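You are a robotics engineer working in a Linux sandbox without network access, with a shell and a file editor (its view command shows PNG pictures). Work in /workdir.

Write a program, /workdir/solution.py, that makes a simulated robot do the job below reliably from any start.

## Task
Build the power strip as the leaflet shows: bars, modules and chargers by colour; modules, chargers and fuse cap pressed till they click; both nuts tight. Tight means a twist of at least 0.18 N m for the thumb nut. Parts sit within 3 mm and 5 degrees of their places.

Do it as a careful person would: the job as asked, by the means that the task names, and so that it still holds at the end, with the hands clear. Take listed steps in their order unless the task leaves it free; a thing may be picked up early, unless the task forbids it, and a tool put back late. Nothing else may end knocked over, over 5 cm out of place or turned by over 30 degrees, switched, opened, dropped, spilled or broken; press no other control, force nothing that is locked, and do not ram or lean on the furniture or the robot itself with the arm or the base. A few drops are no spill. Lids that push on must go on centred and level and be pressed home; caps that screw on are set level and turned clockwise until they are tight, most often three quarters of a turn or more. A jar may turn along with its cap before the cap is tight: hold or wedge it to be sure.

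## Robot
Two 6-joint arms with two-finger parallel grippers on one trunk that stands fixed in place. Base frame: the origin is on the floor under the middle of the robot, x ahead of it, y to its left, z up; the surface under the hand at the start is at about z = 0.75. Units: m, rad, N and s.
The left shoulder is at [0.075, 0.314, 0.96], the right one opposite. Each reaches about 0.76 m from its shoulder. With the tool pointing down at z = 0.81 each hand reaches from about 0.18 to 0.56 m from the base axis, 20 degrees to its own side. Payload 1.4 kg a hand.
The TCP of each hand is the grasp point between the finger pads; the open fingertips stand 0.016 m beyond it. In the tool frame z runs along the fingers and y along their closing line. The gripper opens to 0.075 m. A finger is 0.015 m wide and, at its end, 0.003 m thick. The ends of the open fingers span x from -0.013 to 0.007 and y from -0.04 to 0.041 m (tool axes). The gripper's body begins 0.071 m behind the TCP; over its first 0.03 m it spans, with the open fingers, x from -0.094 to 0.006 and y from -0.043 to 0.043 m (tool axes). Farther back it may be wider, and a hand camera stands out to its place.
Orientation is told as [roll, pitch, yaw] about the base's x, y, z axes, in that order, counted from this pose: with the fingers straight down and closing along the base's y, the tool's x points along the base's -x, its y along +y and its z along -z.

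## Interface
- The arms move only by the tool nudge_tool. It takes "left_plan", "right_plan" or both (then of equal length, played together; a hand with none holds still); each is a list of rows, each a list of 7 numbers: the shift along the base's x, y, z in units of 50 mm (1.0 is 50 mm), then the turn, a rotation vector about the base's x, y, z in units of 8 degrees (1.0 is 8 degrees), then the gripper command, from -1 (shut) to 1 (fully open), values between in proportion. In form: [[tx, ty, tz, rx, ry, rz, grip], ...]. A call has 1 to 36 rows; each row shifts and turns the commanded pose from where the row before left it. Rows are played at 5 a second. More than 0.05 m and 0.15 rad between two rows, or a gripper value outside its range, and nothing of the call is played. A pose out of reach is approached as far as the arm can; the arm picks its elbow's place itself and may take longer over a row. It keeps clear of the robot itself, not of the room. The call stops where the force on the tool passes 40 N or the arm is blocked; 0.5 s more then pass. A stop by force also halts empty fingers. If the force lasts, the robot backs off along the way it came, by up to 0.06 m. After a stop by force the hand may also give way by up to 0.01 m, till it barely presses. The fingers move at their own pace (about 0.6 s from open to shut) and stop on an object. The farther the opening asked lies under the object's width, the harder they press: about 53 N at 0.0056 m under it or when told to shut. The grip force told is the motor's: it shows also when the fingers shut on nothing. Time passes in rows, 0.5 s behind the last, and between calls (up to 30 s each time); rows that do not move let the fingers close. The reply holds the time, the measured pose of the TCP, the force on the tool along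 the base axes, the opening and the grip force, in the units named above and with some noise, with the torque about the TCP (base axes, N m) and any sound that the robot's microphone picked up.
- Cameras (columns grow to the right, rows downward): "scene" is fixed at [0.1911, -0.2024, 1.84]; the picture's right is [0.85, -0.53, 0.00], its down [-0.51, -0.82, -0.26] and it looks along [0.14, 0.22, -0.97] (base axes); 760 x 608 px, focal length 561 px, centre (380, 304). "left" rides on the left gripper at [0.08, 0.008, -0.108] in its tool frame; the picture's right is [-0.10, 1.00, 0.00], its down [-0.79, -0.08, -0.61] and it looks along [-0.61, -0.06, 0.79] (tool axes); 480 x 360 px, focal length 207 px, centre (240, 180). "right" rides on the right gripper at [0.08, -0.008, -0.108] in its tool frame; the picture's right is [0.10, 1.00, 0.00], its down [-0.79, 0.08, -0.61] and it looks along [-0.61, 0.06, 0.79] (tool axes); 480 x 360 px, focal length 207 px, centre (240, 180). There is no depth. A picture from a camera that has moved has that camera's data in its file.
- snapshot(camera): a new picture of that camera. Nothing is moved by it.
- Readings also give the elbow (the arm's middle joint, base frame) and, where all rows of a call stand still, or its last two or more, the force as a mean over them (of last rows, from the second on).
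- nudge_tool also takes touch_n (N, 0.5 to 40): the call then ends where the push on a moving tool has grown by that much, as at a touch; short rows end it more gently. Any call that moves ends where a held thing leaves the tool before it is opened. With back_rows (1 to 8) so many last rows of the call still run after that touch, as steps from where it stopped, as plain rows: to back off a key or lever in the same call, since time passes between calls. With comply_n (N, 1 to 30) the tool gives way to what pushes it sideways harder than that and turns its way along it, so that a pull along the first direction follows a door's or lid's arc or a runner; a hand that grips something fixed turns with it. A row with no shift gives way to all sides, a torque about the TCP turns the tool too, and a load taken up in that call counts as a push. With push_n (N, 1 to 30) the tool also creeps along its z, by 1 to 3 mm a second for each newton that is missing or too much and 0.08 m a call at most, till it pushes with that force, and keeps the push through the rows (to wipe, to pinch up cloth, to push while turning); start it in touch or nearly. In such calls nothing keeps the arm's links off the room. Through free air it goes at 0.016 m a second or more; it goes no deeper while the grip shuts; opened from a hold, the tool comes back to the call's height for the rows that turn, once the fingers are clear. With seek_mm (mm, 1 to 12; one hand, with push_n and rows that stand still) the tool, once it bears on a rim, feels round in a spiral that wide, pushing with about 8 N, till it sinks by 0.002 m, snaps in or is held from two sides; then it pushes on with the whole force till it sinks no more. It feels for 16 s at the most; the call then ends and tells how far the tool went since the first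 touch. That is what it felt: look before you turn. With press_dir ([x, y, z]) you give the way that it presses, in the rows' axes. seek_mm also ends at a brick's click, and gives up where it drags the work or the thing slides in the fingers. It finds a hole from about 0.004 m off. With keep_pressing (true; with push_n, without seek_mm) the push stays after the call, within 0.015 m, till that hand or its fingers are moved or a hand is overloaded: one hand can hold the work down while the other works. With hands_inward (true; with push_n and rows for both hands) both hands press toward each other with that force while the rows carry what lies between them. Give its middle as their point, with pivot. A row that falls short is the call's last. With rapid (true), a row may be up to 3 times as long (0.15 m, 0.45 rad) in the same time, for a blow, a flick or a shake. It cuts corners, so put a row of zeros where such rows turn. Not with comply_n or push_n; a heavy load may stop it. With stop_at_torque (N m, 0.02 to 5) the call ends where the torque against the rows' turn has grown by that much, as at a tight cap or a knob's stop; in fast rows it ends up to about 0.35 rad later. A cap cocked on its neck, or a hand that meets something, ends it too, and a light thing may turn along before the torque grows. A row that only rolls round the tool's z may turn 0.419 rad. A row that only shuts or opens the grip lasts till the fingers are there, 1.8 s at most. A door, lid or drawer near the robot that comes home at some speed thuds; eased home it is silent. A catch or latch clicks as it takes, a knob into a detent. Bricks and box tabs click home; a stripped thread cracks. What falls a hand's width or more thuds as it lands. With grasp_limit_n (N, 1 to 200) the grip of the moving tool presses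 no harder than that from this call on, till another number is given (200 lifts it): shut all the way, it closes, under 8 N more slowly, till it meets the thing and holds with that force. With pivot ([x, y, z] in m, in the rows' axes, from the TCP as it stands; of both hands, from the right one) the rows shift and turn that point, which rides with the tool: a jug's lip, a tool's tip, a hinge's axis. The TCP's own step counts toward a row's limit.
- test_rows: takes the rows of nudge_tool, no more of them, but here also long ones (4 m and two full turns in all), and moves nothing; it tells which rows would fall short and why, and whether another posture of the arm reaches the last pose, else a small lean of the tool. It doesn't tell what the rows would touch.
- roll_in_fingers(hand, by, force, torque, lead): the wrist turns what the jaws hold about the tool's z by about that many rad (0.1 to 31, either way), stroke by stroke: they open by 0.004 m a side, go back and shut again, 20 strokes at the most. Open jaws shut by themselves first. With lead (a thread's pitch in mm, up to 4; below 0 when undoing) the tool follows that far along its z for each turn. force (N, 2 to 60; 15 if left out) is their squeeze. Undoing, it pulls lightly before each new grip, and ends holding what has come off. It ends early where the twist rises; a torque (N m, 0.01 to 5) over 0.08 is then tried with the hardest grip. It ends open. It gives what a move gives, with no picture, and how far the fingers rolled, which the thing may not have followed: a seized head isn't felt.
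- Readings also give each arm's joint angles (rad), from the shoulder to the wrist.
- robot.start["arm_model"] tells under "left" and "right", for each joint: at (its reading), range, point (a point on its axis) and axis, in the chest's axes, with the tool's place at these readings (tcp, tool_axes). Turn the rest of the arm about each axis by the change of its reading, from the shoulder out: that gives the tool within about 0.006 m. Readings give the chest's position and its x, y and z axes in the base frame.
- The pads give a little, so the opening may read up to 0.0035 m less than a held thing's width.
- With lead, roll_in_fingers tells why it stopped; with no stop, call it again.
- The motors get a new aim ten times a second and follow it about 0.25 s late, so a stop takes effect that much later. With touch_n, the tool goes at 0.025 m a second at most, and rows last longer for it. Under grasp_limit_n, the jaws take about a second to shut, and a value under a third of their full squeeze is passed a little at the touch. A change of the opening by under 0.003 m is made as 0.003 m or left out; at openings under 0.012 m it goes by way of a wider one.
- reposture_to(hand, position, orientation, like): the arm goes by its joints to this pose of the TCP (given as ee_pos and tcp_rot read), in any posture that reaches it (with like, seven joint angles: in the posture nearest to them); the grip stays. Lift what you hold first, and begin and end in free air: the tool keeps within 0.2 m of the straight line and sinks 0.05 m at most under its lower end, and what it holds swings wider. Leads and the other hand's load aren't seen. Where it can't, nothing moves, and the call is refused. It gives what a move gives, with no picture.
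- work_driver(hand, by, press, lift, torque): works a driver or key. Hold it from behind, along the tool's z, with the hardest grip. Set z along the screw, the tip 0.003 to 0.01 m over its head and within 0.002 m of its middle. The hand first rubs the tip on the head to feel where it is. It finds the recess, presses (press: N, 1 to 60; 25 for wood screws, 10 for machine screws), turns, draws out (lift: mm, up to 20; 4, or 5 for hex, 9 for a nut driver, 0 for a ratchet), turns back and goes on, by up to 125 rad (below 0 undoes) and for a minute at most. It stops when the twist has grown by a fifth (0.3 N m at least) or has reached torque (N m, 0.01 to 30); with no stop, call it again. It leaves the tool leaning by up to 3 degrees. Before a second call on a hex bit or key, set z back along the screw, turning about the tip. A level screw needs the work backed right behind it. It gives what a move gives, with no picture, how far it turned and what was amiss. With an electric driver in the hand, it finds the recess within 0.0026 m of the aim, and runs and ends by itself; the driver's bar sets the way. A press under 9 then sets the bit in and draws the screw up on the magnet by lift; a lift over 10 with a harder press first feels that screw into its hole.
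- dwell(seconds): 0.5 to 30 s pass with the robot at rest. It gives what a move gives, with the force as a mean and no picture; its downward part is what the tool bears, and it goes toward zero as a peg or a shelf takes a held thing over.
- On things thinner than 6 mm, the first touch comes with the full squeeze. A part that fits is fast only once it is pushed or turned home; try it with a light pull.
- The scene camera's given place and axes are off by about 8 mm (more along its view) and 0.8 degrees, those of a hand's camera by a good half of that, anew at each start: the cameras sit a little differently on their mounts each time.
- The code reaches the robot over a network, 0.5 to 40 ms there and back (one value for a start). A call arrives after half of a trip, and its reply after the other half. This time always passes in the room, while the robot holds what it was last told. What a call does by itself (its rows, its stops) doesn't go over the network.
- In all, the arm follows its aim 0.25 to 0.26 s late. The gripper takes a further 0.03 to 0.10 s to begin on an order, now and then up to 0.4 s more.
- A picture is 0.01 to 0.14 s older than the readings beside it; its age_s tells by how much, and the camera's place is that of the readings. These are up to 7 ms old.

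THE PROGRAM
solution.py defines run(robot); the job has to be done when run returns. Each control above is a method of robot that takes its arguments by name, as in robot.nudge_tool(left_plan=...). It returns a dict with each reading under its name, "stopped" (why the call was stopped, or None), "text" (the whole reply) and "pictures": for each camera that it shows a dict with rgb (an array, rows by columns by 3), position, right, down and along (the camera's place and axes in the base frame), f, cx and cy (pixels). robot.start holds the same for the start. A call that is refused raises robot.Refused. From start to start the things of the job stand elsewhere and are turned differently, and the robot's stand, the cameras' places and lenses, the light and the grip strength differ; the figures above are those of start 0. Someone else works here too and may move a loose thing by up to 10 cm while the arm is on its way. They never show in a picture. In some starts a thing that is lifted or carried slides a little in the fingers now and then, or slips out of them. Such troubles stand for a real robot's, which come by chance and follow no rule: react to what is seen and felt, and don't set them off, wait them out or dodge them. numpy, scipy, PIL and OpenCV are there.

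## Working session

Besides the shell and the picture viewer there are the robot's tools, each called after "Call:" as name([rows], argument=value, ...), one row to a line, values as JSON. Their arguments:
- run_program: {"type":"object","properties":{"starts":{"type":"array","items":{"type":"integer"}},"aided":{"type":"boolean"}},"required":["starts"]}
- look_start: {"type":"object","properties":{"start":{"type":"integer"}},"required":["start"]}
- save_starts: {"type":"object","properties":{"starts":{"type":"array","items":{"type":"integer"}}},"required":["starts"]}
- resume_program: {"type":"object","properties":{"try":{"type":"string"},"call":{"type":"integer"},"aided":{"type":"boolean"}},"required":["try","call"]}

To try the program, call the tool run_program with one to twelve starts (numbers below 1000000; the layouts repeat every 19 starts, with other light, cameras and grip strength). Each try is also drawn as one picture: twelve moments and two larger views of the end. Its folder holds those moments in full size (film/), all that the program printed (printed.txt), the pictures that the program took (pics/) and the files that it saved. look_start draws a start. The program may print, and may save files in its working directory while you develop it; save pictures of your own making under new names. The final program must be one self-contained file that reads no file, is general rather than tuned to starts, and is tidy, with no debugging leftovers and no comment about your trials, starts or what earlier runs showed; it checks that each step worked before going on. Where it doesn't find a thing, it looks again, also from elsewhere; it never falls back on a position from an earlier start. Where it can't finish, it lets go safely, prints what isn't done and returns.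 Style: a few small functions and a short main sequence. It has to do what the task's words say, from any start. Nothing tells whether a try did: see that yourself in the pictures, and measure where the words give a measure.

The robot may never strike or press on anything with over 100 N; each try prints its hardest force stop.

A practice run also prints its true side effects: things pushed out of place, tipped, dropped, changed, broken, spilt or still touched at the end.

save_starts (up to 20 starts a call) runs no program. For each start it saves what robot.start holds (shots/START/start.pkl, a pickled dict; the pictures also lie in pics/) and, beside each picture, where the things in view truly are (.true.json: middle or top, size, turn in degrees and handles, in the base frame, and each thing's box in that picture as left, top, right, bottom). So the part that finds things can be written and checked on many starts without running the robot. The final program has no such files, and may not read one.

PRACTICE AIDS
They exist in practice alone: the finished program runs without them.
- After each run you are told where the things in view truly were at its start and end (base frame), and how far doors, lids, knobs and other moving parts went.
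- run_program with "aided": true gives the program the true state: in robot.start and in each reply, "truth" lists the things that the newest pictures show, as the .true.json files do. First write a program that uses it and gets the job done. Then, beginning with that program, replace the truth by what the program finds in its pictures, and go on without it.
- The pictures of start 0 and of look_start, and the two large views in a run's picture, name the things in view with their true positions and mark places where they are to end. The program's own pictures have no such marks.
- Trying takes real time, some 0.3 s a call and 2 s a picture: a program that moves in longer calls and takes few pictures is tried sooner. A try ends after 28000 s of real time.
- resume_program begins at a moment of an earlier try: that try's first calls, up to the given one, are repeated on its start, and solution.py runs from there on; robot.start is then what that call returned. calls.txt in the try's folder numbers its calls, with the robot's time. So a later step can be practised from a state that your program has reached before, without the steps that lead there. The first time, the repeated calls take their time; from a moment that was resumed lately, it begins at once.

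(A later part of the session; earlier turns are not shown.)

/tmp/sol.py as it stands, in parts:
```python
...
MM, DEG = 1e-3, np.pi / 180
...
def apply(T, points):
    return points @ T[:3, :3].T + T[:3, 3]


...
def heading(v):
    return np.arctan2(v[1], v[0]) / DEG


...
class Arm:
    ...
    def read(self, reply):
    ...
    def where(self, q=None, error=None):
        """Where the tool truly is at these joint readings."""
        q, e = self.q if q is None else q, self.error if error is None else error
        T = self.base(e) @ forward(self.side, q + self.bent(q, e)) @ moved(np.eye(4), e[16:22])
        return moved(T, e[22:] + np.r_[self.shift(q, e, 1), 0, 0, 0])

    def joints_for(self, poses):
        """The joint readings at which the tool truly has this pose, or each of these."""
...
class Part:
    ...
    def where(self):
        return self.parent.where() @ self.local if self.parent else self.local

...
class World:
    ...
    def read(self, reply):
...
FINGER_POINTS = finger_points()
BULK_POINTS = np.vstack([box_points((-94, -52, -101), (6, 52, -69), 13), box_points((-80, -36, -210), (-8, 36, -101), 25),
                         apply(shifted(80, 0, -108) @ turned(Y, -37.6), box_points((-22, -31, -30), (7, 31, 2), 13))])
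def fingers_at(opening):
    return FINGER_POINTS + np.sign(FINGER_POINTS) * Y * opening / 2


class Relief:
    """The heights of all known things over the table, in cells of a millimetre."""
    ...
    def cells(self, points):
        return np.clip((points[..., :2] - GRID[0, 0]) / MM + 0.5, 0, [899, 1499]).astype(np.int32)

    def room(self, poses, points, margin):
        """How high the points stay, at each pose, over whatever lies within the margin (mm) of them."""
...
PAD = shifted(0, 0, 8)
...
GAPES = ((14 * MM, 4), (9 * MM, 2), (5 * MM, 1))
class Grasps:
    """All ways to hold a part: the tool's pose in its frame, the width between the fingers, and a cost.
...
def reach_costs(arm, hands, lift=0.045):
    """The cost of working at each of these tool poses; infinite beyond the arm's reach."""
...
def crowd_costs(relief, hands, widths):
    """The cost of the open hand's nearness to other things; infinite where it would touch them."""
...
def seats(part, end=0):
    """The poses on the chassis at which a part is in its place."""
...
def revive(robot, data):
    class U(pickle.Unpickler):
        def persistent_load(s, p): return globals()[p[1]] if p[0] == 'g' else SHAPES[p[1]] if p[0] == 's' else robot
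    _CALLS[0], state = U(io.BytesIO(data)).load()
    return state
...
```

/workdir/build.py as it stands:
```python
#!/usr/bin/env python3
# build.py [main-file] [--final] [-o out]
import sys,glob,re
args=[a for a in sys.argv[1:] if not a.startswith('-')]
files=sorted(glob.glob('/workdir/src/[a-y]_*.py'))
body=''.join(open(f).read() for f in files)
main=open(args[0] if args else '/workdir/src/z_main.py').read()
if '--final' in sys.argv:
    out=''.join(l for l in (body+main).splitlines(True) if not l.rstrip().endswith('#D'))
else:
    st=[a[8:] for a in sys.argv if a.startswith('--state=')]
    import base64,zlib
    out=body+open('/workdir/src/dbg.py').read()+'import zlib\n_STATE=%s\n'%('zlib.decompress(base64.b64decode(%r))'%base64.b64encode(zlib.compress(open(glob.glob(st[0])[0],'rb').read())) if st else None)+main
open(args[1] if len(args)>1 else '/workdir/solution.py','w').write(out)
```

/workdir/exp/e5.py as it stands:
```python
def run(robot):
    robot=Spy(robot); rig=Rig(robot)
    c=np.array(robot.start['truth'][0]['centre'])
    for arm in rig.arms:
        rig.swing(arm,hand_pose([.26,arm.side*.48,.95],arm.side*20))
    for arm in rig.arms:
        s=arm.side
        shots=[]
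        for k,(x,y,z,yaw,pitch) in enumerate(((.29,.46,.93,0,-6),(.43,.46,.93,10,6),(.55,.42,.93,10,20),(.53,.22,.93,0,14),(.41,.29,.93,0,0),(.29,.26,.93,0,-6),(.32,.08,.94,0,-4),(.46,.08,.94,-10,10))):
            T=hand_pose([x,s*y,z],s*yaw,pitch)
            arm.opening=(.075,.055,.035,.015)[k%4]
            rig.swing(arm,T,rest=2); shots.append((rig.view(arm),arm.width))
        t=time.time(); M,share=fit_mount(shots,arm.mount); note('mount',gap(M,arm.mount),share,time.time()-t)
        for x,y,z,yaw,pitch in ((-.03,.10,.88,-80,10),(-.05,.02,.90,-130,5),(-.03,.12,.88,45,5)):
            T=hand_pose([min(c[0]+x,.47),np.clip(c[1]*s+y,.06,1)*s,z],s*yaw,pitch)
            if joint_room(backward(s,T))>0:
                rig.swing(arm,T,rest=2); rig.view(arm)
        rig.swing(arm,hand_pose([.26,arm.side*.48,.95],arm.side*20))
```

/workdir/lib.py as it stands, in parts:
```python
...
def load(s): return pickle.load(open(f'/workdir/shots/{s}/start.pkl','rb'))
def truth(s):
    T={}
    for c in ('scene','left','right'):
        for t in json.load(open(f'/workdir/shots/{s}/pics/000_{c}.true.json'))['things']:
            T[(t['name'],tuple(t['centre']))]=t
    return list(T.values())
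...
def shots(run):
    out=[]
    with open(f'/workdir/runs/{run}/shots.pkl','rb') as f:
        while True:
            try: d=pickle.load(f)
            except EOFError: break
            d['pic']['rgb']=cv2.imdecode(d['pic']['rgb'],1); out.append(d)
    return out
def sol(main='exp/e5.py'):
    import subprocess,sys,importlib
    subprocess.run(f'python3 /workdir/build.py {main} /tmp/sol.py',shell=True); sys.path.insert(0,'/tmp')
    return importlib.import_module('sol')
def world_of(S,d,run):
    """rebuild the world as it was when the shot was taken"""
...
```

```bash
cd /workdir && export OMP_NUM_THREADS=1 && grep -n "shot" runs/034_start83/log.txt | sed -n 38,52p | tr '\n' ';'; echo; grep -E "G: 15|grasp_limit_n': 15|left the tool" runs/034_start83/log.txt | cut -c1-170; echo; ./st 034_start79 'install green bar' 22 '' 200; cat sh.py
```

```text
546:#76 shot 37 right;551:#78 shot 38 left;554:#79 shot 39 right;559:#81 shot 40 left;562:#82 shot 41 right;567:#84 shot 42 left;570:#85 shot 43 right;577:#89 shot 44 left;580:#90 shot 45 right;586:#93 shot 46 left;589:#94 shot 47 right;602:#97 shot 48 left;608:#100 shot 49 left;619:#106 shot 50 left;630:#112 shot 51 left;
#55 143.2 l 2 {'grasp_limit_n': 15} at [447.2 265.3 769.2] lag [-0.6  1.9 -0.3] F [-1.2  0.1  0.1] w 2.7
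#107 192.6 l 2 {'grasp_limit_n': 15} at [502.7 319.  767.4] lag [ -6.9  -1.  -21.7] F [ 0.  -0.4  7.2] w 17.5
#108 193.7 l 7  at [503.  319.8 781.5] lag [0. 0. 0.] F [ 2.3  0.3 -1.5] w 0.6 stopped in row 4 (left hand): the held thing left the tool; the commanded pose is now the m
#127 226.6 l 2 {'grasp_limit_n': 15} at [500.7 318.6 769. ] lag [ -9.4   1.7 -18.5] F [-1.   0.5  6.8] w 17.5
#128 228.0 l 7  at [502.2 317.9 781.3] lag [0. 0. 0.] F [-1.8 -0.4 -0.7] w 0.3 stopped in row 3 (left hand): the held thing left the tool; the commanded pose is now the m
#147 263.4 l 2 {'grasp_limit_n': 15} at [499.6 314.3 767.6] lag [ -4.6  -5.1 -17.2] F [-0.1 -0.4  5.7] w 17.4
#148 265.3 l 7  at [500.7 314.6 783.9] lag [0. 0. 0.] F [ 0.2  0.5 -1.3] w 0.3 stopped in row 4 (left hand): the held thing left the tool; the commanded pose is now the m
#168 296.8 l 2 {'grasp_limit_n': 15} at [498.8 320.8 767.9] lag [ -7.9   1.4 -19.1] F [-0.4  0.4  5.2] w 17.5
#169 298.6 l 7  at [500.8 319.8 783.6] lag [0. 0. 0.] F [0.  0.9 0.1] w 0.0 stopped in row 3 (left hand): the held thing left the tool; the commanded pose is now the meas
#189 332.9 l 2 {'grasp_limit_n': 15} at [498.9 318.8 767.5] lag [ -9.1  -4.1 -19.2] F [ 0.  -0.4  6.6] w 17.4
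#190 334.3 l 7  at [500.2 318.8 783.3] lag [0. 0. 0.] F [-1.7 -0.4  0.3] w 0.0 stopped in row 4 (left hand): the held thing left the tool; the commanded pose is now the m
#209 367.8 l 2 {'grasp_limit_n': 15} at [499.  321.3 770.6] lag [-11.   -1.4 -21.4] F [-0.7  0.3  8.6] w 17.3
#210 369.2 l 7  at [498.6 319.9 782.8] lag [0. 0. 0.] F [ 3.1  0.3 -0.8] w 0.0 stopped in row 4 (left hand): the held thing left the tool; the commanded pose is now the m

===== install green bar
way green bar 19.55 [(0, 2970, 1)] 1 2
#97 166.3 r 17 at [260.9 -480.6 949.3] lag [-1.9 0.2 -0.1] F [1.3 -0.5 0.2] w 14.5
#99 176.4 l 45 at [606.3 257.5 800.3] lag [-0.3 3.5 -0.4] F [0.8 -0. -0.1] w 43.3
#101 177.7 l 3 at [608.5 258.9 775.6] lag [-0.8 2.9 -0.2] F [-3.7 -0.4 0.4] w 27.4
#102 178.6 l 2 at [606.1 259.6 774.1] lag [0.3 3.1 5.3] F [1.7 -0.6 0.5] w 27.4
#103 179.6 l 2 at [605.5 259.5 776.2] lag [0.8 2.4 4.8] F [0.6 0.1 0.2] w 27.4
#105 180.7 l 2 at [606.6 259.9 778.9] lag [1.2 1.9 2.9] F [5.1 -0.5 -0.9] w 27.4
#106 181.6 l 2 at [609.6 259.9 772.4] lag [-1.7 1.5 -4.7] F [0.2 0.2 -0.1] w 27.4
#107 182.6 l 2 at [606.3 259.4 765.9] lag [-0.1 0.4 1.3] F [2.9 -0.5 0.4] w 27.4
#108 183.5 l 2 at [606.1 259.7 768.1] lag [-1.2 1. -1.6] F [1.1 -0.4 0. ] w 27.4
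#109 184.8 l 4 at [605.4 260.5 764.4] lag [-13.2 3.4 -18. ] F [3.9 1. 2.4] w 27.4
 TRUE green bar est [610.5 214.2 751.7] 93.5 true {[0.61, 0.211, 0.751], 'yaw': -87.0, 'tilt': 90}
#111 186.5 l 2 {G: 15} at [601.9 261.3 763.2] lag [-9.1 3.7 -16.9] F [1.6 -0. 4.2] w 17.5
#112 188.4 l 7 at [600.2 260.6 792.3] lag [-0.5 1.3 -0.3] F [-0.1 -0.1 -0.8] w 17.5
 TRUE green bar est [603.5 212.7 780.6] 94.0 true {[0.602, 0.212, 0.778], 'yaw': -86.0, 'tilt': 90}
in hand [3.6 -0.5 -5.5 0. -0. -0.6] 0.0175
#115 199.9 l 51 at [381.1 -20.1 872.5] lag [-0.3 -2.1 8.5] F [1.1 -0.7 -1.1] w 17.5
way green bar 6.4048 [(1, 176, 3)] 4 2
#116 204.4 r 18 at [369.6 -99.8 906.9] lag [0.2 1.9 -1.1] F [-1.9 -0.1 -0.4] w 27.4
#118 205.8 r 3 at [361.5 -88.3 889.2] lag [-0.2 1.5 1.5] F [0.1 -0.1 0.5] w 17.5
#120 207.3 r 4 at [348.6 -72.4 870.3] lag [-1.3 2.2 1.2] F [2. 1.1 -0.1] w 17.5
#!/usr/bin/env python3
# sh.py run idx... [-s scale] [-c x0,y0,x1,y1] [-f (fit first)] [-n (no overlay)]
from lib import *
import sys,argparse,glob
ap=argparse.ArgumentParser(); ap.add_argument('run'); ap.add_argument('idx',nargs='+',type=int); ap.add_argument('-s',type=float,default=2); ap.add_argument('-c',default='0,0,480,360'); ap.add_argument('-f',action='store_true'); ap.add_argument('-n',action='store_true'); ap.add_argument('-k',type=int,default=2)
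a=ap.parse_args(); S=sol(); S.note=lambda *x:print(*[(y/S.doubt(1,1)) if isinstance(y,np.ndarray) and y.shape==(6,) else y for y in x])
run=glob.glob('runs/'+a.run+'*')[0][5:]
sh=shots(run); x0,y0,x1,y1=map(int,a.c.split(',')); ims=[]
for i in a.idx:
    d=sh[i]; w,arm,v=world_of(S,d,run)
    if a.f:
        class R: world=w; view=staticmethod(lambda arm:v); chassis=w.parts[0]
        S.look(R,arm)
    im=cv2.warpAffine(d['pic']['rgb'],np.float32([[a.s,0,-x0*a.s],[0,a.s,-y0*a.s]]),(int((x1-x0)*a.s),int((y1-y0)*a.s)),flags=cv2.INTER_CUBIC)
    C=arm.where()@arm.mount
    for p in [] if a.n else w.parts:
        L=S.inv(C)@p.where(); e=S.visible_edges(v,p.shape,L,w.scene(C,p))
        if not len(e.points): continue
        o,wt,_=e.offsets(L,1.5)
        for u,ok in zip((v.pixels(S.apply(L,e.points))-[x0,y0])*a.s,(wt>0)&(abs(o)<.9)): cv2.circle(im,tuple(np.round(u*8).astype(int)),5,(0,255,255) if ok else (255,0,255),-1,cv2.LINE_AA,3)
    cv2.putText(im,'%d #%d'%(i%len(sh),d['call']),(4,14),0,.5,(255,255,0))
    ims.append(im)
save('a.png',montage(ims,min(a.k,len(ims))))
```

```bash
cd /workdir && export OMP_NUM_THREADS=1 && python3 sh.py 034_start83 49 50 -s 3 -c 110,100,370,330 -n && cp v/a.png v/b.png && grep -n "#110 shot" runs/034_start79/log.txt; cat > t36.py <<'E'
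from lib import *
import sys
S=sol()
for run,idx in (('034_start83',50),('034_start79',int(sys.argv[1]))):
    d=shots(run)[idx]; w,arm,v=world_of(S,d,run)
    p=[p for p in w.parts if p.name=='green bar'][0]
    H=arm.where(); print(run,H.round(3),arm.q/S.DEG)
    F=S.apply(H,S.fingers_at(0.0175)); print('lowest',F[:,2].min(), [F[np.sign(S.FINGER_POINTS[:,1])==s][:,2].min() for s in (-1,1)])
    print(p.where().round(4))
E
python3 t36.py $(grep "#110 shot" runs/034_start79/log.txt | awk '{print $3}') 2>&1 | sed 's/^/ /'
```

```text
626:#110 shot 50 left
 034_start83 [[-0.1  1.   0.   0.5]
  [ 1.   0.1 -0.   0.3]
  [-0.   0.  -1.   0.8]
  [ 0.   0.   0.   1. ]] [ -2.2  52.4  78.3  50.5  -2.  -75.5]
 lowest 0.7518011875341104 [np.float64(0.7518011875341104), np.float64(0.7518830799795682)]
 [[-0.1 -0.   1.   0.5]
  [ 1.   0.   0.1  0.3]
  [-0.   1.   0.   0.8]
  [ 0.   0.   0.   1. ]]
 034_start79 [[ 0.1 -1.   0.1  0.6]
  [-1.  -0.1  0.   0.3]
  [-0.  -0.1 -1.   0.8]
  [ 0.   0.   0.   1. ]] [-0.6 74.9 32.5 65.4  1.3 94.2]
 lowest 0.7477573083654344 [np.float64(0.7488843683486704), np.float64(0.7477573083654344)]
 [[-0.1 -0.   1.   0.6]
  [ 1.   0.   0.1  0.2]
  [-0.   1.   0.   0.8]
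  [ 0.   0.   0.   1. ]]
```

View /workdir/v/b.png

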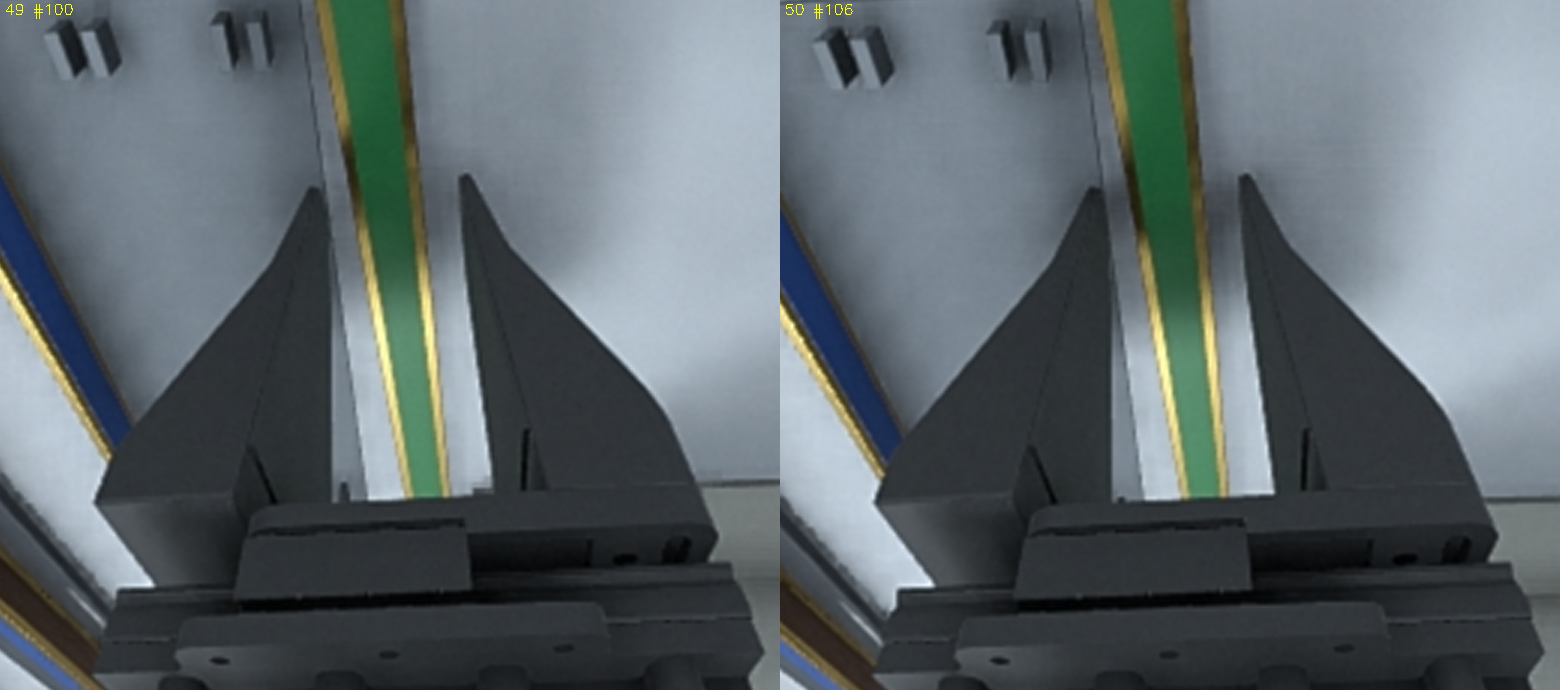

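```bash
cd /workdir && export OMP_NUM_THREADS=1 && cat > t37.py <<'E'
from lib import *
import sys,glob
S=sol(); globals().update({k:v for k,v in S.__dict__.items() if not k.startswith('__')})
np.set_printoptions(precision=3,suppress=True)
def state(f):
    class R: start=None; Refused=Exception
    return S.revive(R,open(glob.glob(f)[0],'rb').read())[0]
if __name__=='__main__':
  rig=state('runs/034_start81/state_224_trouble.pkl'); w=rig.world
  part=[p for p in w.parts if p.name=='deck'][0]
  print(part.where(), rig.chassis.where())
  G=Grasps(part); h=part.where()@G.taken; g=rig.chassis.where()@seats(part)[0]@G.held
  R=Relief(w,[part])
  for a in w.arms:
    c0=reach_costs(a,h,.015); c1=reach_costs(a,g,.045)
    print(a.name,np.isfinite(c0).sum(),np.isfinite(c1).sum(),np.isfinite(c0+c1).sum(), a.error[6:12]/DEG, a.error[:3]*1e3)
    for i in np.flatnonzero(np.isfinite(c0))[::12]:
        print(i,G.widths[i],c0[i],c1[i],crowd_costs(R,h[[i]],G.widths[[i]]),crowd_costs(R,g[[i]],G.widths[[i]]),(a.joints_for(h[i])/DEG).round(),(a.joints_for(g[i])/DEG).round())
E
python3 t37.py; grep -E "^way deck" runs/03*/log.txt
```

```text
[[ 0.025  1.     0.004  0.673]
 [-1.     0.025  0.003 -0.252]
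 [ 0.003 -0.004  1.     0.763]
 [ 0.     0.     0.     1.   ]] [[ 0.049  0.999  0.     0.539]
 [-0.999  0.049 -0.    -0.082]
 [-0.    -0.     1.     0.75 ]
 [ 0.     0.     0.     1.   ]]
left 0 28 0 [-0.039 -0.432 -0.284 -4.275  0.068 -1.587] [ 0.064 -2.301  6.309]
right 56 274 56 [-0.122  0.167  0.122 -1.523 -0.929 -2.018] [0.219 0.508 5.661]
375 0.005 1.4929378993188107 1.4476271922713067 [inf] [0.] [  8.  71.  43.  32. -10.   2.] [ 30.  50.  80.  22. -21. -17.]
453 0.005 1.4208465271390807 1.4526397498638368 [inf] [0.] [ 2. 69. 47. 29.  8. -4.] [ 24.  44.  91.   9.  -4. -21.]
622 0.005 1.3796752061598032 1.4079801297183716 [inf] [0.] [ 3. 69. 46. 30.  5. -3.] [ 25.  45.  90.  11.  -7. -20.]
791 0.005 1.3592773915289926 1.3808570520004149 [inf] [0.] [ 4. 69. 46. 31.  2. -2.] [ 26.  45.  88.  14. -10. -19.]
960 0.005 1.3610777108679977 1.3712677149761099 [inf] [0.] [ 5. 69. 45. 31. -1. -1.] [ 27.  46.  86.  16. -12. -19.]
runs/032_start57/log.txt:way deck 4.1536 [(1, 139, 1)] 1 2
runs/032_start75/log.txt:way deck 11.8103 [(1, 414, 1)] 1 2
runs/034_start77/log.txt:way deck 12.2842 [(1, 414, 1)] 1 2
runs/034_start79/log.txt:way deck 4.6582 [(1, 138, 1)] 1 2
runs/034_start85/log.txt:way deck 10.775 [(1, 413, 1)] 1 2
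runs/034_start87/log.txt:way deck 8.4923 [(1, 97, 1)] 1 2
runs/034_start90/log.txt:way deck 3.7397 [(1, 137, 1)] 1 2
runs/034_start92/log.txt:way deck 10.7876 [(1, 413, 1)] 1 2
runs/034_start93/log.txt:way deck 3.3086 [(1, 136, 1)] 1 2
```

```bash
cd /workdir && export OMP_NUM_THREADS=1 && cat > t38.py <<'E'
from t37 import *
rig=state('runs/034_start81/state_224_trouble.pkl'); w=rig.world
for p in w.parts: print(p.name,(p.where()[:3,3]*1e3).round(),round(heading(p.where()[:3,0])),p.where()[2,2].round(2))
print([(t['name'],t['centre']) for t in truth(5)])
E
python3 t38.py; grep -E "white (module|charger)" runs/034_start81/log.txt | head -40 | cut -c1-120
```

```text
chassis [539. -82. 750.] -87 1.0
deck [ 673. -252.  763.] -89 1.0
face plate [424. -87. 763.] 93 1.0
red module [550. 158. 750.] 4 1.0
blue module [399. 192. 750.] -111 1.0
green module [402. 361. 750.] 81 1.0
black module [500. 288. 750.] 68 1.0
grey module [476. 181. 750.] 109 1.0
end block [ 401. -361.  750.] 88 1.0
end block [ 397. -436.  750.] 42 1.0
brown bar [521. -84. 767.] 93 1.0
green bar [539. -81. 767.] 93 1.0
blue bar [558. -80. 767.] 93 1.0
fuse cap [751. 219. 750.] 160 1.0
leaflet [784. -91. 750.] 14 1.0
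thumb nut [ 436. -560.  750.] 72 1.0
thumb nut [ 664. -528.  750.] 55 1.0
white module [399. 283. 750.] 43 1.0
red charger [ 517. -361.  771.] 93 1.0
blue charger [ 520. -420.  770.] 93 1.0
charger holder [ 520. -421.  750.] 93 1.0
fuse holder [551. 255. 751.] 93 1.0
fuse [551. 255. 754.] 93 1.0
white charger [ 483. -443.  761.] -1 -0.01
[('strip chassis', [0.538, -0.079, 0.784]), ('brown bus bar', [0.646, 0.112, 0.761]), ('green bus bar', [0.679, 0.114, 0.761]), ('blue bus bar', [0.613, 0.11, 0.761]), ('module deck', [0.673, -0.248, 0.766]), ('face plate', [0.423, -0.085, 0.764]), ('end block', [0.402, -0.357, 0.76]), ('end block', [0.398, -0.433, 0.76]), ('cartridge fuse', [0.548, 0.257, 0.769]), ('fuse module', [0.496, 0.29, 0.766]), ('lamp module', [0.473, 0.183, 0.765]), ('white socket module', [0.397, 0.284, 0.764]), ('red socket module', [0.547, 0.161, 0.764]), ('blue socket module', [0.397, 0.194, 0.764]), ('usb module', [0.4, 0.362, 0.764]), ('thumb nut', [0.663, -0.521, 0.758])]
discover white module [0.65, 0.28, 0.27, 0.27, 0.25]
see left white module 218 0.74 False [ 0.4 -1.4 -1.2 -0.1  3.  -3.8]
see left white module 252 0.87 False [-0.1  0.6  0.5 -0.2  0.2  0.1]
see left white module 226 0.85 False [ 0.2 -0.1 -0.3  0.1  0.2 -0. ]
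see left white module 260 0.89 False [ 0.1 -0.4 -0.1 -0.2  0.2  0. ]
guess white module [402.5 282.5 750. ] [0. 0. 1.] 0.836
see left white module 218 0.32 False [0. 0. 0. 0. 0. 0.]
see left white module 231 0.68 False [ 0.6 -0.7 -0.6 -0.   3.6 -3.2]
see left white module 226 0.65 False [ 0.5 -0.6 -0.6  0.1  0.2 -0.1]
see left white module 264 0.74 False [ 0.2 -0.6 -0.3 -0.2  0.2 -0. ]
guess white module [402.5 282.5 750. ] [0. 0. 1.] 0.596
discover white charger [0.34, 0.33, 0.32, 0.31, 0.31]
discover white charger [0.59, 0.53, 0.44, 0.44, 0.42]
see left white charger 93 0.18 False [0. 0. 0. 0. 0. 0.]
see left white charger 134 0.51 False [ -7.1  -1.9  -1.9   0.6  27.5 -21.1]
see left white charger 113 0.22 False [0. 0. 0. 0. 0. 0.]
see right white charger 143 0.18 False [0. 0. 0. 0. 0. 0.]
guess white charger [487.5 145.  770. ] [0. 0. 1.] 0.2685
see left white charger 116 0.29 False [0. 0. 0. 0. 0. 0.]
see left white charger 133 0.43 False [-15.9   4.9   4.8   0.2   1.   -0.8]
see left white charger 133 0.31 False [0. 0. 0. 0. 0. 0.]
see left white charger 121 0.38 False [-1.4 -0.   0.   0.   0.4 -0.5]
guess white charger [472.5  40.  770. ] [0. 0. 1.] 0.3535
see right white charger 129 0.24 False [0. 0. 0. 0. 0. 0.]
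see right white charger 135 0.35 False [-21.8  -2.4  -1.   -0.1   1.   -0.8]
see right white charger 134 0.34 False [0. 0. 0. 0. 0. 0.]
see left white charger 130 0.22 False [0. 0. 0. 0. 0. 0.]
guess white charger [ 582.5 -107.5  770. ] [0. 0. 1.] 0.2886
see left white charger 134 0.34 False [0. 0. 0. 0. 0. 0.]
see left white charger 155 0.21 False [0. 0. 0. 0. 0. 0.]
guess white charger [480.  347.5 770. ] [0. 0. 1.] 0.2781
see right white charger 120 0.38 False [-6.6 13.7 13.5  0.   0.2  0. ]
see right white charger 142 0.16 False [0. 0. 0. 0. 0. 0.]
see right white charger 122 0.36 False [-2.4 -5.   0.6  0.4 -0.3 -0.4]
see right white charger 149 0.22 False [0. 0. 0. 0. 0. 0.]
guess white charger [ 420.  -437.5  770. ] [0. 0. 1.] 0.2805
see right white charger 129 0.62 False [-2.2  0.3  0.2 -0.5  4.7 -4.8]
see right white charger 168 0.68 False [-1.   0.8 -0.2 -0.1  0.2 -0.4]
see right white charger 146 0.8 False [-0.4  0.5  0.1 -0.4  0.1 -0.1]
see right white charger 132 0.62 False [-0.  -0.1 -0.1 -0.1  0.   0.1]
```

```bash
cd /workdir && cat src/h_find.py
```

```text
# ---------------------------------------------------------------- finding things

CELL, BLANK = 2.5 * MM, 0.9
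GRID = np.stack(np.meshgrid(0.08 + np.arange(360) * CELL, np.arange(600) * CELL - 0.73, indexing="ij"), -1)


def camera_of(world, view):
    world.recall(view.postures)
    return view.arm.where() @ view.arm.mount


def uncovered(view, scene, margin):
    """A mask of the pixels that lie clear of the scene's shapes."""
    mask = np.ones(view.extent[::-1], np.uint8)
    for shape, T in scene:
        points = apply(T, shape.points)
        pixels = np.int32(view.pixels(points).round())
        for index in np.unique(shape.owner[points[:, 2] > 0.02]):
            cv2.fillConvexPoly(mask, cv2.convexHull(pixels[(shape.owner == index) & (points[:, 2] > 0.02)]), 0)
    return cv2.erode(mask, np.ones((2 * margin + 1,) * 2))


def clarity(world, view, points):
    """Pixels of a grid of points in a view, and how well it shows them."""
    camera = camera_of(world, view)
    if view.free is None:
        free = uncovered(view, [(shape, inv(view.arm.mount) @ T) for shape, T in view.arm.hand()], 8)
        free[int(0.8 * len(free)):] = 0
        view.free = np.minimum(cv2.distanceTransform(np.pad(free, 1), cv2.DIST_L2, 3)[1:-1, 1:-1] / 20, 1) ** 2
    local = apply(np.float32(inv(camera)), np.float32(points))
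    pixels = np.float32(view.pixels(local))
    shown = cv2.remap(view.free, pixels, None, cv2.INTER_LINEAR) * (local[..., 2] > 0.03)
    return pixels, np.float32(shown * np.maximum((camera[2, 3] - points[..., 2]) * 0.25 / (local ** 2).sum(-1), 0) ** 3)


def features(image):
    """Brightness, tint and the strength of sharp edges."""
    slope = np.hypot(*[cv2.Sobel(image[..., 0], -1, k, 1 - k) for k in (0, 1)]) / 4
    return np.dstack([0.6 * (image[..., 0] - BLANK), image[..., 1:] / (image[..., :1] + 0.15), 0.25 * np.tanh(np.maximum(slope - 0.015, 0) * 14)])


def overview(world, views, height, masks=None):
    """The views' features laid onto a level plane; nil where none shows it, and where the masks cover it."""
    points = np.dstack([GRID, np.full(GRID.shape[:2], height)])
    total, weights = 0, 1e-3
    for view in views:
        pixels, weight = clarity(world, view, points)
        open_weight = weight * (cv2.remap(masks[view], pixels, None, cv2.INTER_NEAREST) if masks else 1)
        total = total + features(cv2.remap(view.image, pixels, None, cv2.INTER_LINEAR)) * open_weight[..., None]
        weights = weights + (0.9 * open_weight + 0.1 * weight)[..., None]
    return total / weights


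def stamp(shape, rest, height):
    """How a resting shape shows in an overview, with a rim of table, and a weight for each cell as last channel."""
    reach = int(size(apply(rest, shape.corners)[:, :2]).max() / CELL) + 8
    cells = np.stack(np.meshgrid(*[np.arange(-reach, reach + 0.1, 0.5) * CELL] * 2, indexing="ij"), -1)
    layers = []
    for slope in disc(0.9, 6):
        eye = pose([*slope, height + 1]) @ DOWN
        rays = apply(inv(eye), np.c_[cells.reshape(-1, 2), np.full(cells[..., 0].size, height)])
        hits = [shape.cast(inv(eye) @ rest, some) for some in np.array_split(rays, reach // 3)]
        depth, solid = [np.concatenate(column).reshape(cells.shape[:2]) for column in zip(*hits)]
        level = np.minimum(*[np.abs(depth - np.roll(depth, step, (0, 1))) for step in ENDS]) < 0.1 * MM
        colours = np.where(depth[..., None] < 9, shape.colours[solid] * (0.65 + 0.35 * level[..., None]), BLANK)
        layer = cv2.GaussianBlur(np.float32(np.dstack([colours @ OPPONENT.T, depth < 9])), (0, 0), 0.8)[::2, ::2]
        layers.append(np.dstack([features(layer[..., :3]), layer[..., 3]]))
    image = np.mean(layers, 0)
    image[..., -1] += cv2.dilate(np.float32(image[..., -1] > 0.4), np.ones((9, 9))) * 0.4
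    return image


def likely_poses(world, views, shape, rest, region=True, masks=None):
    """The poses at which the views look most like the resting shape, each after its score."""
    levels = apply(rest, shape.body)[:, 2]
    height = levels.max() - (0.5 if np.ptp(shape.body, axis=0)[1] < 5 * MM else 0.1) * np.ptp(levels)
    image, pattern = overview(world, views, height, masks), stamp(shape, rest, height)
    if np.ptp(shape.colours[0]) > 0.2:
        image[..., ::3] *= 0.25
        pattern[..., ::3] *= 0.25
    middle = len(pattern) // 2
    symmetric = (np.abs(pattern - pattern[::-1, ::-1]).sum((0, 1)) < 0.2 * np.abs(pattern).sum((0, 1)) + 1).all()
    best, best_yaw = np.zeros((2, *image.shape[:2]), np.float32)
    spectra = fft.rfft2(np.roll([*cv2.split(image), (image ** 2).sum(2)], middle, (1, 2)))
    for yaw in np.arange(0, 180 if symmetric else 360, np.clip(300 / middle - 2.5, 2, 15)):
        spin = cv2.getRotationMatrix2D((middle, middle), yaw, 1)
        *wanted, weight = [cv2.warpAffine(channel, spin, channel.shape) for channel in cv2.split(pattern)]
        weight /= weight.sum()
        tint = (wanted * weight).sum((1, 2), keepdims=True)
        means = fft.irfft2(spectra * fft.rfft2(weight, best.shape).conj())
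        match = fft.irfft2((spectra[:-1] * fft.rfft2((wanted - tint) * weight, best.shape).conj()).sum(0))
        scatter = means[-1] - (means[:-1] ** 2).sum(0) + (weight * (wanted - tint) ** 2).sum()
        score = 2 * match / (scatter + ((means[:-1] - tint) ** 2).sum(0)) * region
        best_yaw[score > best], best = yaw, np.maximum(best, score)
    peaks = np.argwhere((best > 0) & (best == cv2.dilate(best, np.ones((9, 9)))))
    peaks = peaks[np.argsort(-best[tuple(peaks.T)])[:20]]
    return [(best[i, j], pose([*GRID[i, j], 0]) @ turned(Z, best_yaw[i, j]) @ rest) for i, j in peaks]


def lying(shape, axes=np.eye(4), height=0.0):
    """The pose of a shape so turned that rests this many millimetres over the table."""
    return pose(Z * (TABLE + height * MM - apply(axes, shape.corners)[:, 2].min())) @ axes


def lying_doubt(part, mm, degrees, askew=1):
    return doubt((mm, mm, 0.4 + 0.4 * askew), (1.5 * askew, 0.4 * askew, degrees / 4) if part.long else (0.6 * askew, 0.6 * askew, degrees))


def usual_rests(part):
    upright = np.eye(4)
    ways = {"chassis": [(upright, 2)], "deck": [(upright, 12)], "plate": [(upright, 12)], "fuse": [(upright, 3)],
            "bar": [(upright, 1.5), (turned(X, 90), 0)], "charger": [(upright, 4), (turned(Y, 90), 0)]}
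    return [lying(part.shape, *way) for way in ways.get(part.kind, [(upright, 0)])]


def fallen_rests(part):
    """The further ways in which a part may come to lie once it has been moved."""
    flat, side, end = (np.eye(4), 0), (turned(X, 90), 0), (turned(Y, 90), 0)
    ways = {"bar": [(turned(X, 90), 8)], "deck": [flat], "plate": [flat], "charger": [side], "module": [side, end], "block": [side, end],
            "nut": [(turned(Y, 90) @ turned(Z, 22.5), 0)]}
    return [lying(part.shape, *way) for way in ways.get(part.kind, [end])]


def best_views(world, views, part):
    corners = apply(part.where(), part.shape.corners)
    return sorted(views, key=lambda view: -(clarity(world, view, corners[None])[1] ** 0.2).mean())


def agreement(world, views, part, count):
    """Fits a part to the views that show it best, and tells how well its edges and colours are borne out."""
    views, shares, votes = best_views(world, views, part)[:count + 2], [], [np.zeros((0, 2))]
    for view in views:
        world.recall(view.postures)
        share = world.see(view.arm, view, part)
        shares += [] if share is None else [share]
        if len(shares) == count or (len(shares) >= 2 and max(shares) < 0.35):
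            break
    for view in views if sum(shares) > 0.5 else []:
        camera = camera_of(world, view)
        votes.append(colour_votes(view, part.shape, inv(camera) @ part.where(), world.scene(camera, part)))
    return sum(shares) / max(len(shares), min(2, len(views))) * colour_fit(np.vstack(votes))


def overlaps(world, part, T):
    middle, margin = apply(T, part.shape.body.mean(0)), np.ptp(part.shape.body, axis=0).min() / 3
    inner = [(apply(inv(other.where()), middle), other.shape.body) for other in world.parts if other is not part]
    return any(((point > body.min(0) - margin) & (point < body.max(0) + margin)).all() for point, body in inner)


def settle_on(world, views, part, guesses, record=0.5):
    """Puts a part where the best of the guesses, each a pose and its doubt, leads; it counts as not found if none fits the views."""
    world.forget(part)
    before = best = world.saved()
    for T, spread in guesses:
        world.restore(before)
        world.put(part, None, T, spread)
        share = agreement(world, views, part, 4) - 0.01 * (spread[4] / DEG - 0.6)
        note("guess", part.name, T[:3, 3] * 1e3, T[2, :3], share)  #D
        if share > record:
            record, best = share, world.saved()
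    world.restore(best)
    return part in world.parts


def unknown(world, views, margin=1):
    return {view: uncovered(view, world.scene(camera_of(world, view)), margin) for view in views}


def guesses_in(world, views, part, rests, region, spread):
    """Guesses at where a part lies in one of these ways."""
    masks, poses = unknown(world, views), []
    for rest in rests:
        found = [guess for guess in likely_poses(world, views, part.shape, rest, region, masks) if not overlaps(world, part, guess[1])]
        poses += [T for score, T in found[:5] if score > found[0][0] - 0.15]
        note("discover", part.name, [round(float(g[0]), 2) for g in found[:5]])  #D
    return [(other, spread) for T in poses for other in lookalikes(part, T)]


def lookalikes(part, T):
    """A pose, and those that are easily mistaken for it."""
    if part.kind == "bar" and (T[2, 2] > 0.5 or T[2, 3] < TABLE + 3 * MM):
        return [pose([*T[:2, 3], 0]) @ turned(Z, heading(T[:3, 0])) @ rest for rest in usual_rests(part)]
    yaws = (0,) if part.long else (0, 180) if T[2, 2] < 0.5 else (0, 90) if part.kind == "module" else (0,)
    middle = pose(apply(T, part.shape.body.mean(0)))
    return [middle @ turned(Z, yaw) @ inv(middle) @ T for yaw in yaws]


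def find_leaflet(world, views, leaflet):
    """Adds the leaflet, which stands behind the work, as an obstacle."""
    foot, behind = SHAPES["leaflet foot"], GRID[..., 0] - max(part.where()[0, 3] for part in world.parts if part.long)
    for score, T in likely_poses(world, views, foot, lying(foot), (behind > 0.03) & (behind < 0.22), unknown(world, views, 4))[:1]:
        note("discover", "leaflet", [round(float(score), 2)])  #D
        world.put(leaflet, None, T @ turned(Z, 0 if T[0, 0] > 0 else 180) @ shifted(-4), doubt(1, 1))


def beside(chassis):
    """The cells where parts may lie: not far in front of the chassis, where the table ends."""
    return GRID[..., 0] > chassis.where()[0, 3] - 0.21
```

```bash
cd /workdir && export OMP_NUM_THREADS=1 && cat > t38.py <<'E'
from t37 import *
rig=state('runs/034_start81/state_224_trouble.pkl'); w=rig.world
part=[p for p in w.parts if p.name=='deck'][0]
G=Grasps(part); h=part.where()@G.taken; R=Relief(w,[part]); a=w.arms[1]
c0=reach_costs(a,h,.015)
for i in np.flatnonzero(np.isfinite(c0))[::3]:
    P=apply(h[i],BULK_POINTS); R.room(h[[i]],BULK_POINTS,7); c=R.cells(P); k=(P[:,2]-R.heights[7][c[:,0],c[:,1]]).argmin()
    print(i,(G.taken[i]@PAD)[2,3],np.degrees(np.arccos(-h[i][2,2])).round(),R.room(h[[i]],BULK_POINTS,7),P[k],BULK_POINTS[k],[R.room(h[[i]],fingers_at(.005+g),m) for g,m in GAPES])
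E
python3 t38.py; python3 - <<'E'
from lib import *
import json,glob
for f in glob.glob('/workdir/shots/5/pics/*.true.json'):
    print([t for t in json.load(open(f))['things'] if 'leaf' in t['name']])
E
```

```text
375 0.014000000000000002 36.0 [0.] [ 0.541 -0.255  0.819] [ 0.084 -0.006 -0.102] [array([0.015]), array([0.015]), array([0.015])]
389 0.014000000000000002 42.0 [-0.006] [ 0.539 -0.258  0.812] [ 0.077 -0.006 -0.108] [array([0.015]), array([0.015]), array([0.016])]
414 0.013999999999999999 35.0 [-0.] [ 0.541 -0.249  0.819] [ 0.084  0.006 -0.102] [array([0.016]), array([0.016]), array([0.016])]
428 0.014 42.0 [-0.007] [ 0.539 -0.251  0.812] [ 0.077  0.006 -0.108] [array([0.016]), array([0.016]), array([0.016])]
453 0.014000000000000002 36.0 [0.] [ 0.541 -0.256  0.819] [ 0.084  0.006 -0.102] [array([0.015]), array([0.015]), array([0.015])]
558 0.015 43.0 [-0.005] [ 0.539 -0.256  0.814] [ 0.077 -0.006 -0.108] [array([0.016]), array([0.016]), array([0.016])]
583 0.015 35.0 [0.001] [ 0.541 -0.247  0.819] [ 0.084  0.006 -0.102] [array([0.017]), array([0.017]), array([0.017])]
597 0.015 42.0 [-0.006] [ 0.539 -0.249  0.813] [ 0.077  0.006 -0.108] [array([0.017]), array([0.017]), array([0.017])]
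622 0.015 35.0 [0.001] [ 0.541 -0.254  0.82 ] [ 0.084  0.006 -0.102] [array([0.016]), array([0.016]), array([0.017])]
636 0.015 43.0 [-0.005] [ 0.539 -0.255  0.814] [ 0.077  0.006 -0.108] [array([0.016]), array([0.016]), array([0.016])]
752 0.016 35.0 [0.002] [ 0.541 -0.257  0.821] [ 0.084 -0.006 -0.102] [array([0.017]), array([0.017]), array([0.018])]
766 0.016 42.0 [-0.005] [ 0.539 -0.248  0.814] [ 0.077  0.006 -0.108] [array([0.018]), array([0.018]), array([0.018])]
791 0.016 35.0 [0.002] [ 0.541 -0.251  0.821] [ 0.084  0.006 -0.102] [array([0.018]), array([0.018]), array([0.018])]
805 0.016 42.0 [-0.004] [ 0.539 -0.253  0.814] [ 0.077  0.006 -0.108] [array([0.017]), array([0.017]), array([0.018])]
921 0.017 36.0 [0.003] [ 0.541 -0.255  0.822] [ 0.084 -0.006 -0.102] [array([0.018]), array([0.018]), array([0.018])]
935 0.017 42.0 [-0.003] [ 0.539 -0.258  0.815] [ 0.077 -0.006 -0.108] [array([0.018]), array([0.018]), array([0.019])]
960 0.017 35.0 [0.003] [ 0.541 -0.249  0.822] [ 0.084  0.006 -0.102] [array([0.019]), array([0.019]), array([0.019])]
974 0.017 42.0 [-0.004] [ 0.539 -0.251  0.815] [ 0.077  0.006 -0.108] [array([0.019]), array([0.019]), array([0.019])]
999 0.017 36.0 [0.003] [ 0.541 -0.256  0.822] [ 0.084  0.006 -0.102] [array([0.018]), array([0.018]), array([0.018])]
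[]
[]
[]
```

```bash
cd /workdir && for s in 79 77 85; do echo == $s; grep -n -B2 -A4 -E "out of reach|would meet|blocked|force on the tool|passed" runs/034_start$s/log.txt | grep -E "^[0-9]+.#" | grep -v shot | sed -E "s/ +/ /g; s/\[ /[/g" | cut -c1-300 | head -14; done
```

```text
== 79
1239:#326 432.9 l 3 at [432.7 98.8 823.3] lag [0. 0. 0.] F [-1. 0.3 -0.2] w 39.1 left hand out of reach, approached as far as the arm can: row 2 (row 2: the arm would meet the other arm; short by 0.005 m and 0.0 rad)
1249:#329 434.6 l 3 at [432.6 98.8 823.5] lag [0. 0. 0.] F [-0.8 0.5 -0.1] w 39.1 left hand out of reach, approached as far as the arm can: row 1 (row 1: the arm would meet the other arm; short by 0.007 m and 0.017 rad)
1259:#332 436.3 l 3 at [432.6 98.8 823.6] lag [0. 0. 0.] F [-1.1 0.2 -0.6] w 39.1 left hand out of reach, approached as far as the arm can: row 1 (row 1: the arm would meet the other arm; short by 0.01 m and 0.017 rad)
1279:#338 441.1 l 3 at [433.3 99.2 823.5] lag [0. 0. 0.] F [-0.7 0.5 0.3] w 39.0 left hand out of reach, approached as far as the arm can: row 2 (row 2: the arm would meet the other arm; short by 0.003 m and 0.0 rad)
1289:#341 443.3 l 7 at [430.9 100.8 823.7] lag [0. 0. 0.] F [-0.4 1. 0.5] w 39.0 left hand out of reach, approached as far as the arm can: row 4 (row 4: the arm would meet the other arm; short by 0.004 m and 0.0 rad)
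1299:#344 445.0 l 3 at [431.4 100.5 823.8] lag [0. 0. 0.] F [0.1 0. -0.9] w 39.0 left hand out of reach, approached as far as the arm can: row 1 (row 1: the arm would meet the other arm; short by 0.008 m and 0.017 rad)
1309:#347 447.2 l 7 at [430.4 101.5 821.3] lag [0. 0. 0.] F [-2.2 0.7 0.2] w 39.0 left hand out of reach, approached as far as the arm can: row 4 (row 4: the arm would meet the other arm; short by 0.005 m and 0.0 rad)
1319:#350 448.9 l 3 at [430.8 101.8 821.4] lag [0. 0. 0.] F [0.3 0.4 -0.4] w 39.0 left hand out of reach, approached as far as the arm can: row 1 (row 1: the arm would meet the other arm; short by 0.008 m and 0.017 rad)
1329:#353 450.7 l 3 at [430.6 101.8 821.4] lag [0. 0. 0.] F [0.4 -0.3 -0.8] w 39.0 left hand out of reach, approached as far as the arm can: row 1 (row 1: the arm would meet the other arm; short by 0.008 m and 0.017 rad)
1339:#356 453.0 l 7 at [432.4 99.4 821.9] lag [0. 0. 0.] F [1.4 -0.3 -1.2] w 39.0 left hand out of reach, approached as far as the arm can: row 4 (row 4: the arm would meet the other arm; short by 0.005 m and 0.0 rad)
1349:#359 454.7 l 3 at [432. 99.5 821.7] lag [0. 0. 0.] F [0.5 0.1 0. ] w 39.0 left hand out of reach, approached as far as the arm can: row 1 (row 1: the arm would meet the other arm; short by 0.008 m and 0.017 rad)
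1359:#362 457.0 l 7 at [431.6 98.7 825.5] lag [0. 0. 0.] F [-0.2 0.5 -1. ] w 39.0 left hand out of reach, approached as far as the arm can: row 4 (row 4: the arm would meet the other arm; short by 0.004 m and 0.0 rad)
1369:#365 458.7 l 3 at [431.5 98.6 826. ] lag [0. 0. 0.] F [0.2 -0.5 0.1] w 39.0 left hand out of reach, approached as far as the arm can: row 1 (row 1: the arm would meet the other arm; short by 0.008 m and 0.017 rad)
1399:#374 465.7 l 3 at [432.2 98.5 821.1] lag [0. 0. 0.] F [-0.8 0.7 -0.1] w 39.0 left hand out of reach, approached as far as the arm can: row 2 (row 2: the arm would meet the other arm; short by 0.003 m and 0.0 rad)
== 77
4537-#1508 1925.9 l 12 at [525.8 105.3 834.2] lag [-74.1 31.3 -73.1] F [0.7 -0.3 13.4] w 19.6
4538-#1509 1928.2 l 9 at [522.4 107.1 829.7] lag [-121.2 52.7 -101.9] F [0.3 -0.3 19.6] w 19.6
4539:#1510 1930.8 l 8 at [530.4 103.5 838.9] lag [0. 0. 0.] F [2.1 -1.1 25.1] w 19.6 stops so far: 1 stopped in row 8 (left hand): the arm was blocked; the commanded pose is now the measured one
== 85
2160:#606 743.1 r 6 at [483.5 -137.6 805.9] lag [0. 0. 0.] F [-1.2 -1.5 -0.5] w 55.4 right hand out of reach, approached as far as the arm can: row 5 (row 5: the arm would meet the other arm; short by 0.004 m and 0.017 rad)
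2162:#607 743.8 r 5 at [483.5 -137.5 805.9] lag [0. 0. 0.] F [-1.3 -1.5 0.2] w 55.4 right hand out of reach, approached as far as the arm can: row 1 (row 1: the arm would meet the other arm; short by 0.007 m and 0.017 rad)
2163-#608 744.8 r 2 at [483.8 -137.5 805.7] lag [-1. 0. -1.4] F [0. 1.1 -0.3] w 55.4
3434-#1098 1621.7 l 6 at [469.5 156.5 837. ] lag [-8.6 3.2 -36.6] F [-1. 0.8 13.6] w 19.8
3435-#1099 1623.3 l 5 at [469.1 156.3 836.5] lag [-15.3 6. -58.6] F [-1.3 1.1 21.3] w 19.8
3436:#1100 1624.6 l 5 at [468.8 156.1 833.7] lag [0. 0. 0.] F [-1.3 0.4 26.9] w 19.8 heard: snap stops so far: 1, the hardest at 56 N stopped in row 5 (left hand): the force on the tool passed its limit at 56 N (the readings are from after the stop); the commanded pose is now the measured one
3461:#1105 1640.7 l 12 at [438.9 197.4 841.7] lag [0. 0. 0.] F [-2. -1.9 6.4] w 21.2 stops so far: 2, the hardest at 56 N stopped in row 12 (left hand): the force on the tool passed its limit at 42 N (the readings are from after the stop); the commanded pose is now the measured one
3485:#1109 1647.3 l 12 at [435.3 202.4 841.9] lag [0. 0. 0.] F [-0.3 -3.5 6.2] w 21.2 stops so far: 3, the hardest at 56 N stopped in row 11 (left hand): the force on the tool passed its limit at 44 N (the readings are from after the stop); the commanded pose is now the measured one
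3507:#1113 1655.1 l 16 at [423.5 214.6 841.2] lag [0. 0. 0.] F [-1.1 -2.9 7.4] w 22.7 stops so far: 4, the hardest at 56 N stopped in row 13 (left hand): the force on the tool passed its limit at 43 N (the readings are from after the stop); the commanded pose is now the measured one
3528:#1117 1663.0 l 17 at [419. 217.4 835.6] lag [0. 0. 0.] F [-3. -2.8 5.9] w 20.2 stops so far: 5, the hardest at 56 N stopped in row 16 (left hand): the force on the tool passed its limit at 44 N (the readings are from after the stop); the commanded pose is now the measured one
3551:#1121 1671.3 l 9 at [421.7 218.5 837.2] lag [0. 0. 0.] F [1.6 -1.4 5.1] w 19.8 stops so far: 6, the hardest at 56 N stopped in row 9 (left hand): the force on the tool passed its limit at 41 N (the readings are from after the stop); the commanded pose is now the measured one
3606:#1134 1700.6 l 16 at [419.6 219.4 833.4] lag [0. 0. 0.] F [-0.9 -2.9 6.8] w 19.8 stops so far: 7, the hardest at 56 N stopped in row 14 (left hand): the force on the tool passed its limit at 45 N (the readings are from after the stop); the commanded pose is now the measured one
3628:#1138 1708.1 l 16 at [415.7 234.5 834. ] lag [0. 0. 0.] F [-0.5 -1.8 7.3] w 19.8 stops so far: 8, the hardest at 56 N stopped in row 14 (left hand): the force on the tool passed its limit at 45 N (the readings are from after the stop); the commanded pose is now the measured one
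3649:#1142 1715.7 l 16 at [415.3 235.2 834.1] lag [0. 0. 0.] F [-0.8 -1.9 6.9] w 19.8 stops so far: 9, the hardest at 56 N stopped in row 15 (left hand): the force on the tool passed its limit at 43 N (the readings are from after the stop); the commanded pose is now the measured one
```

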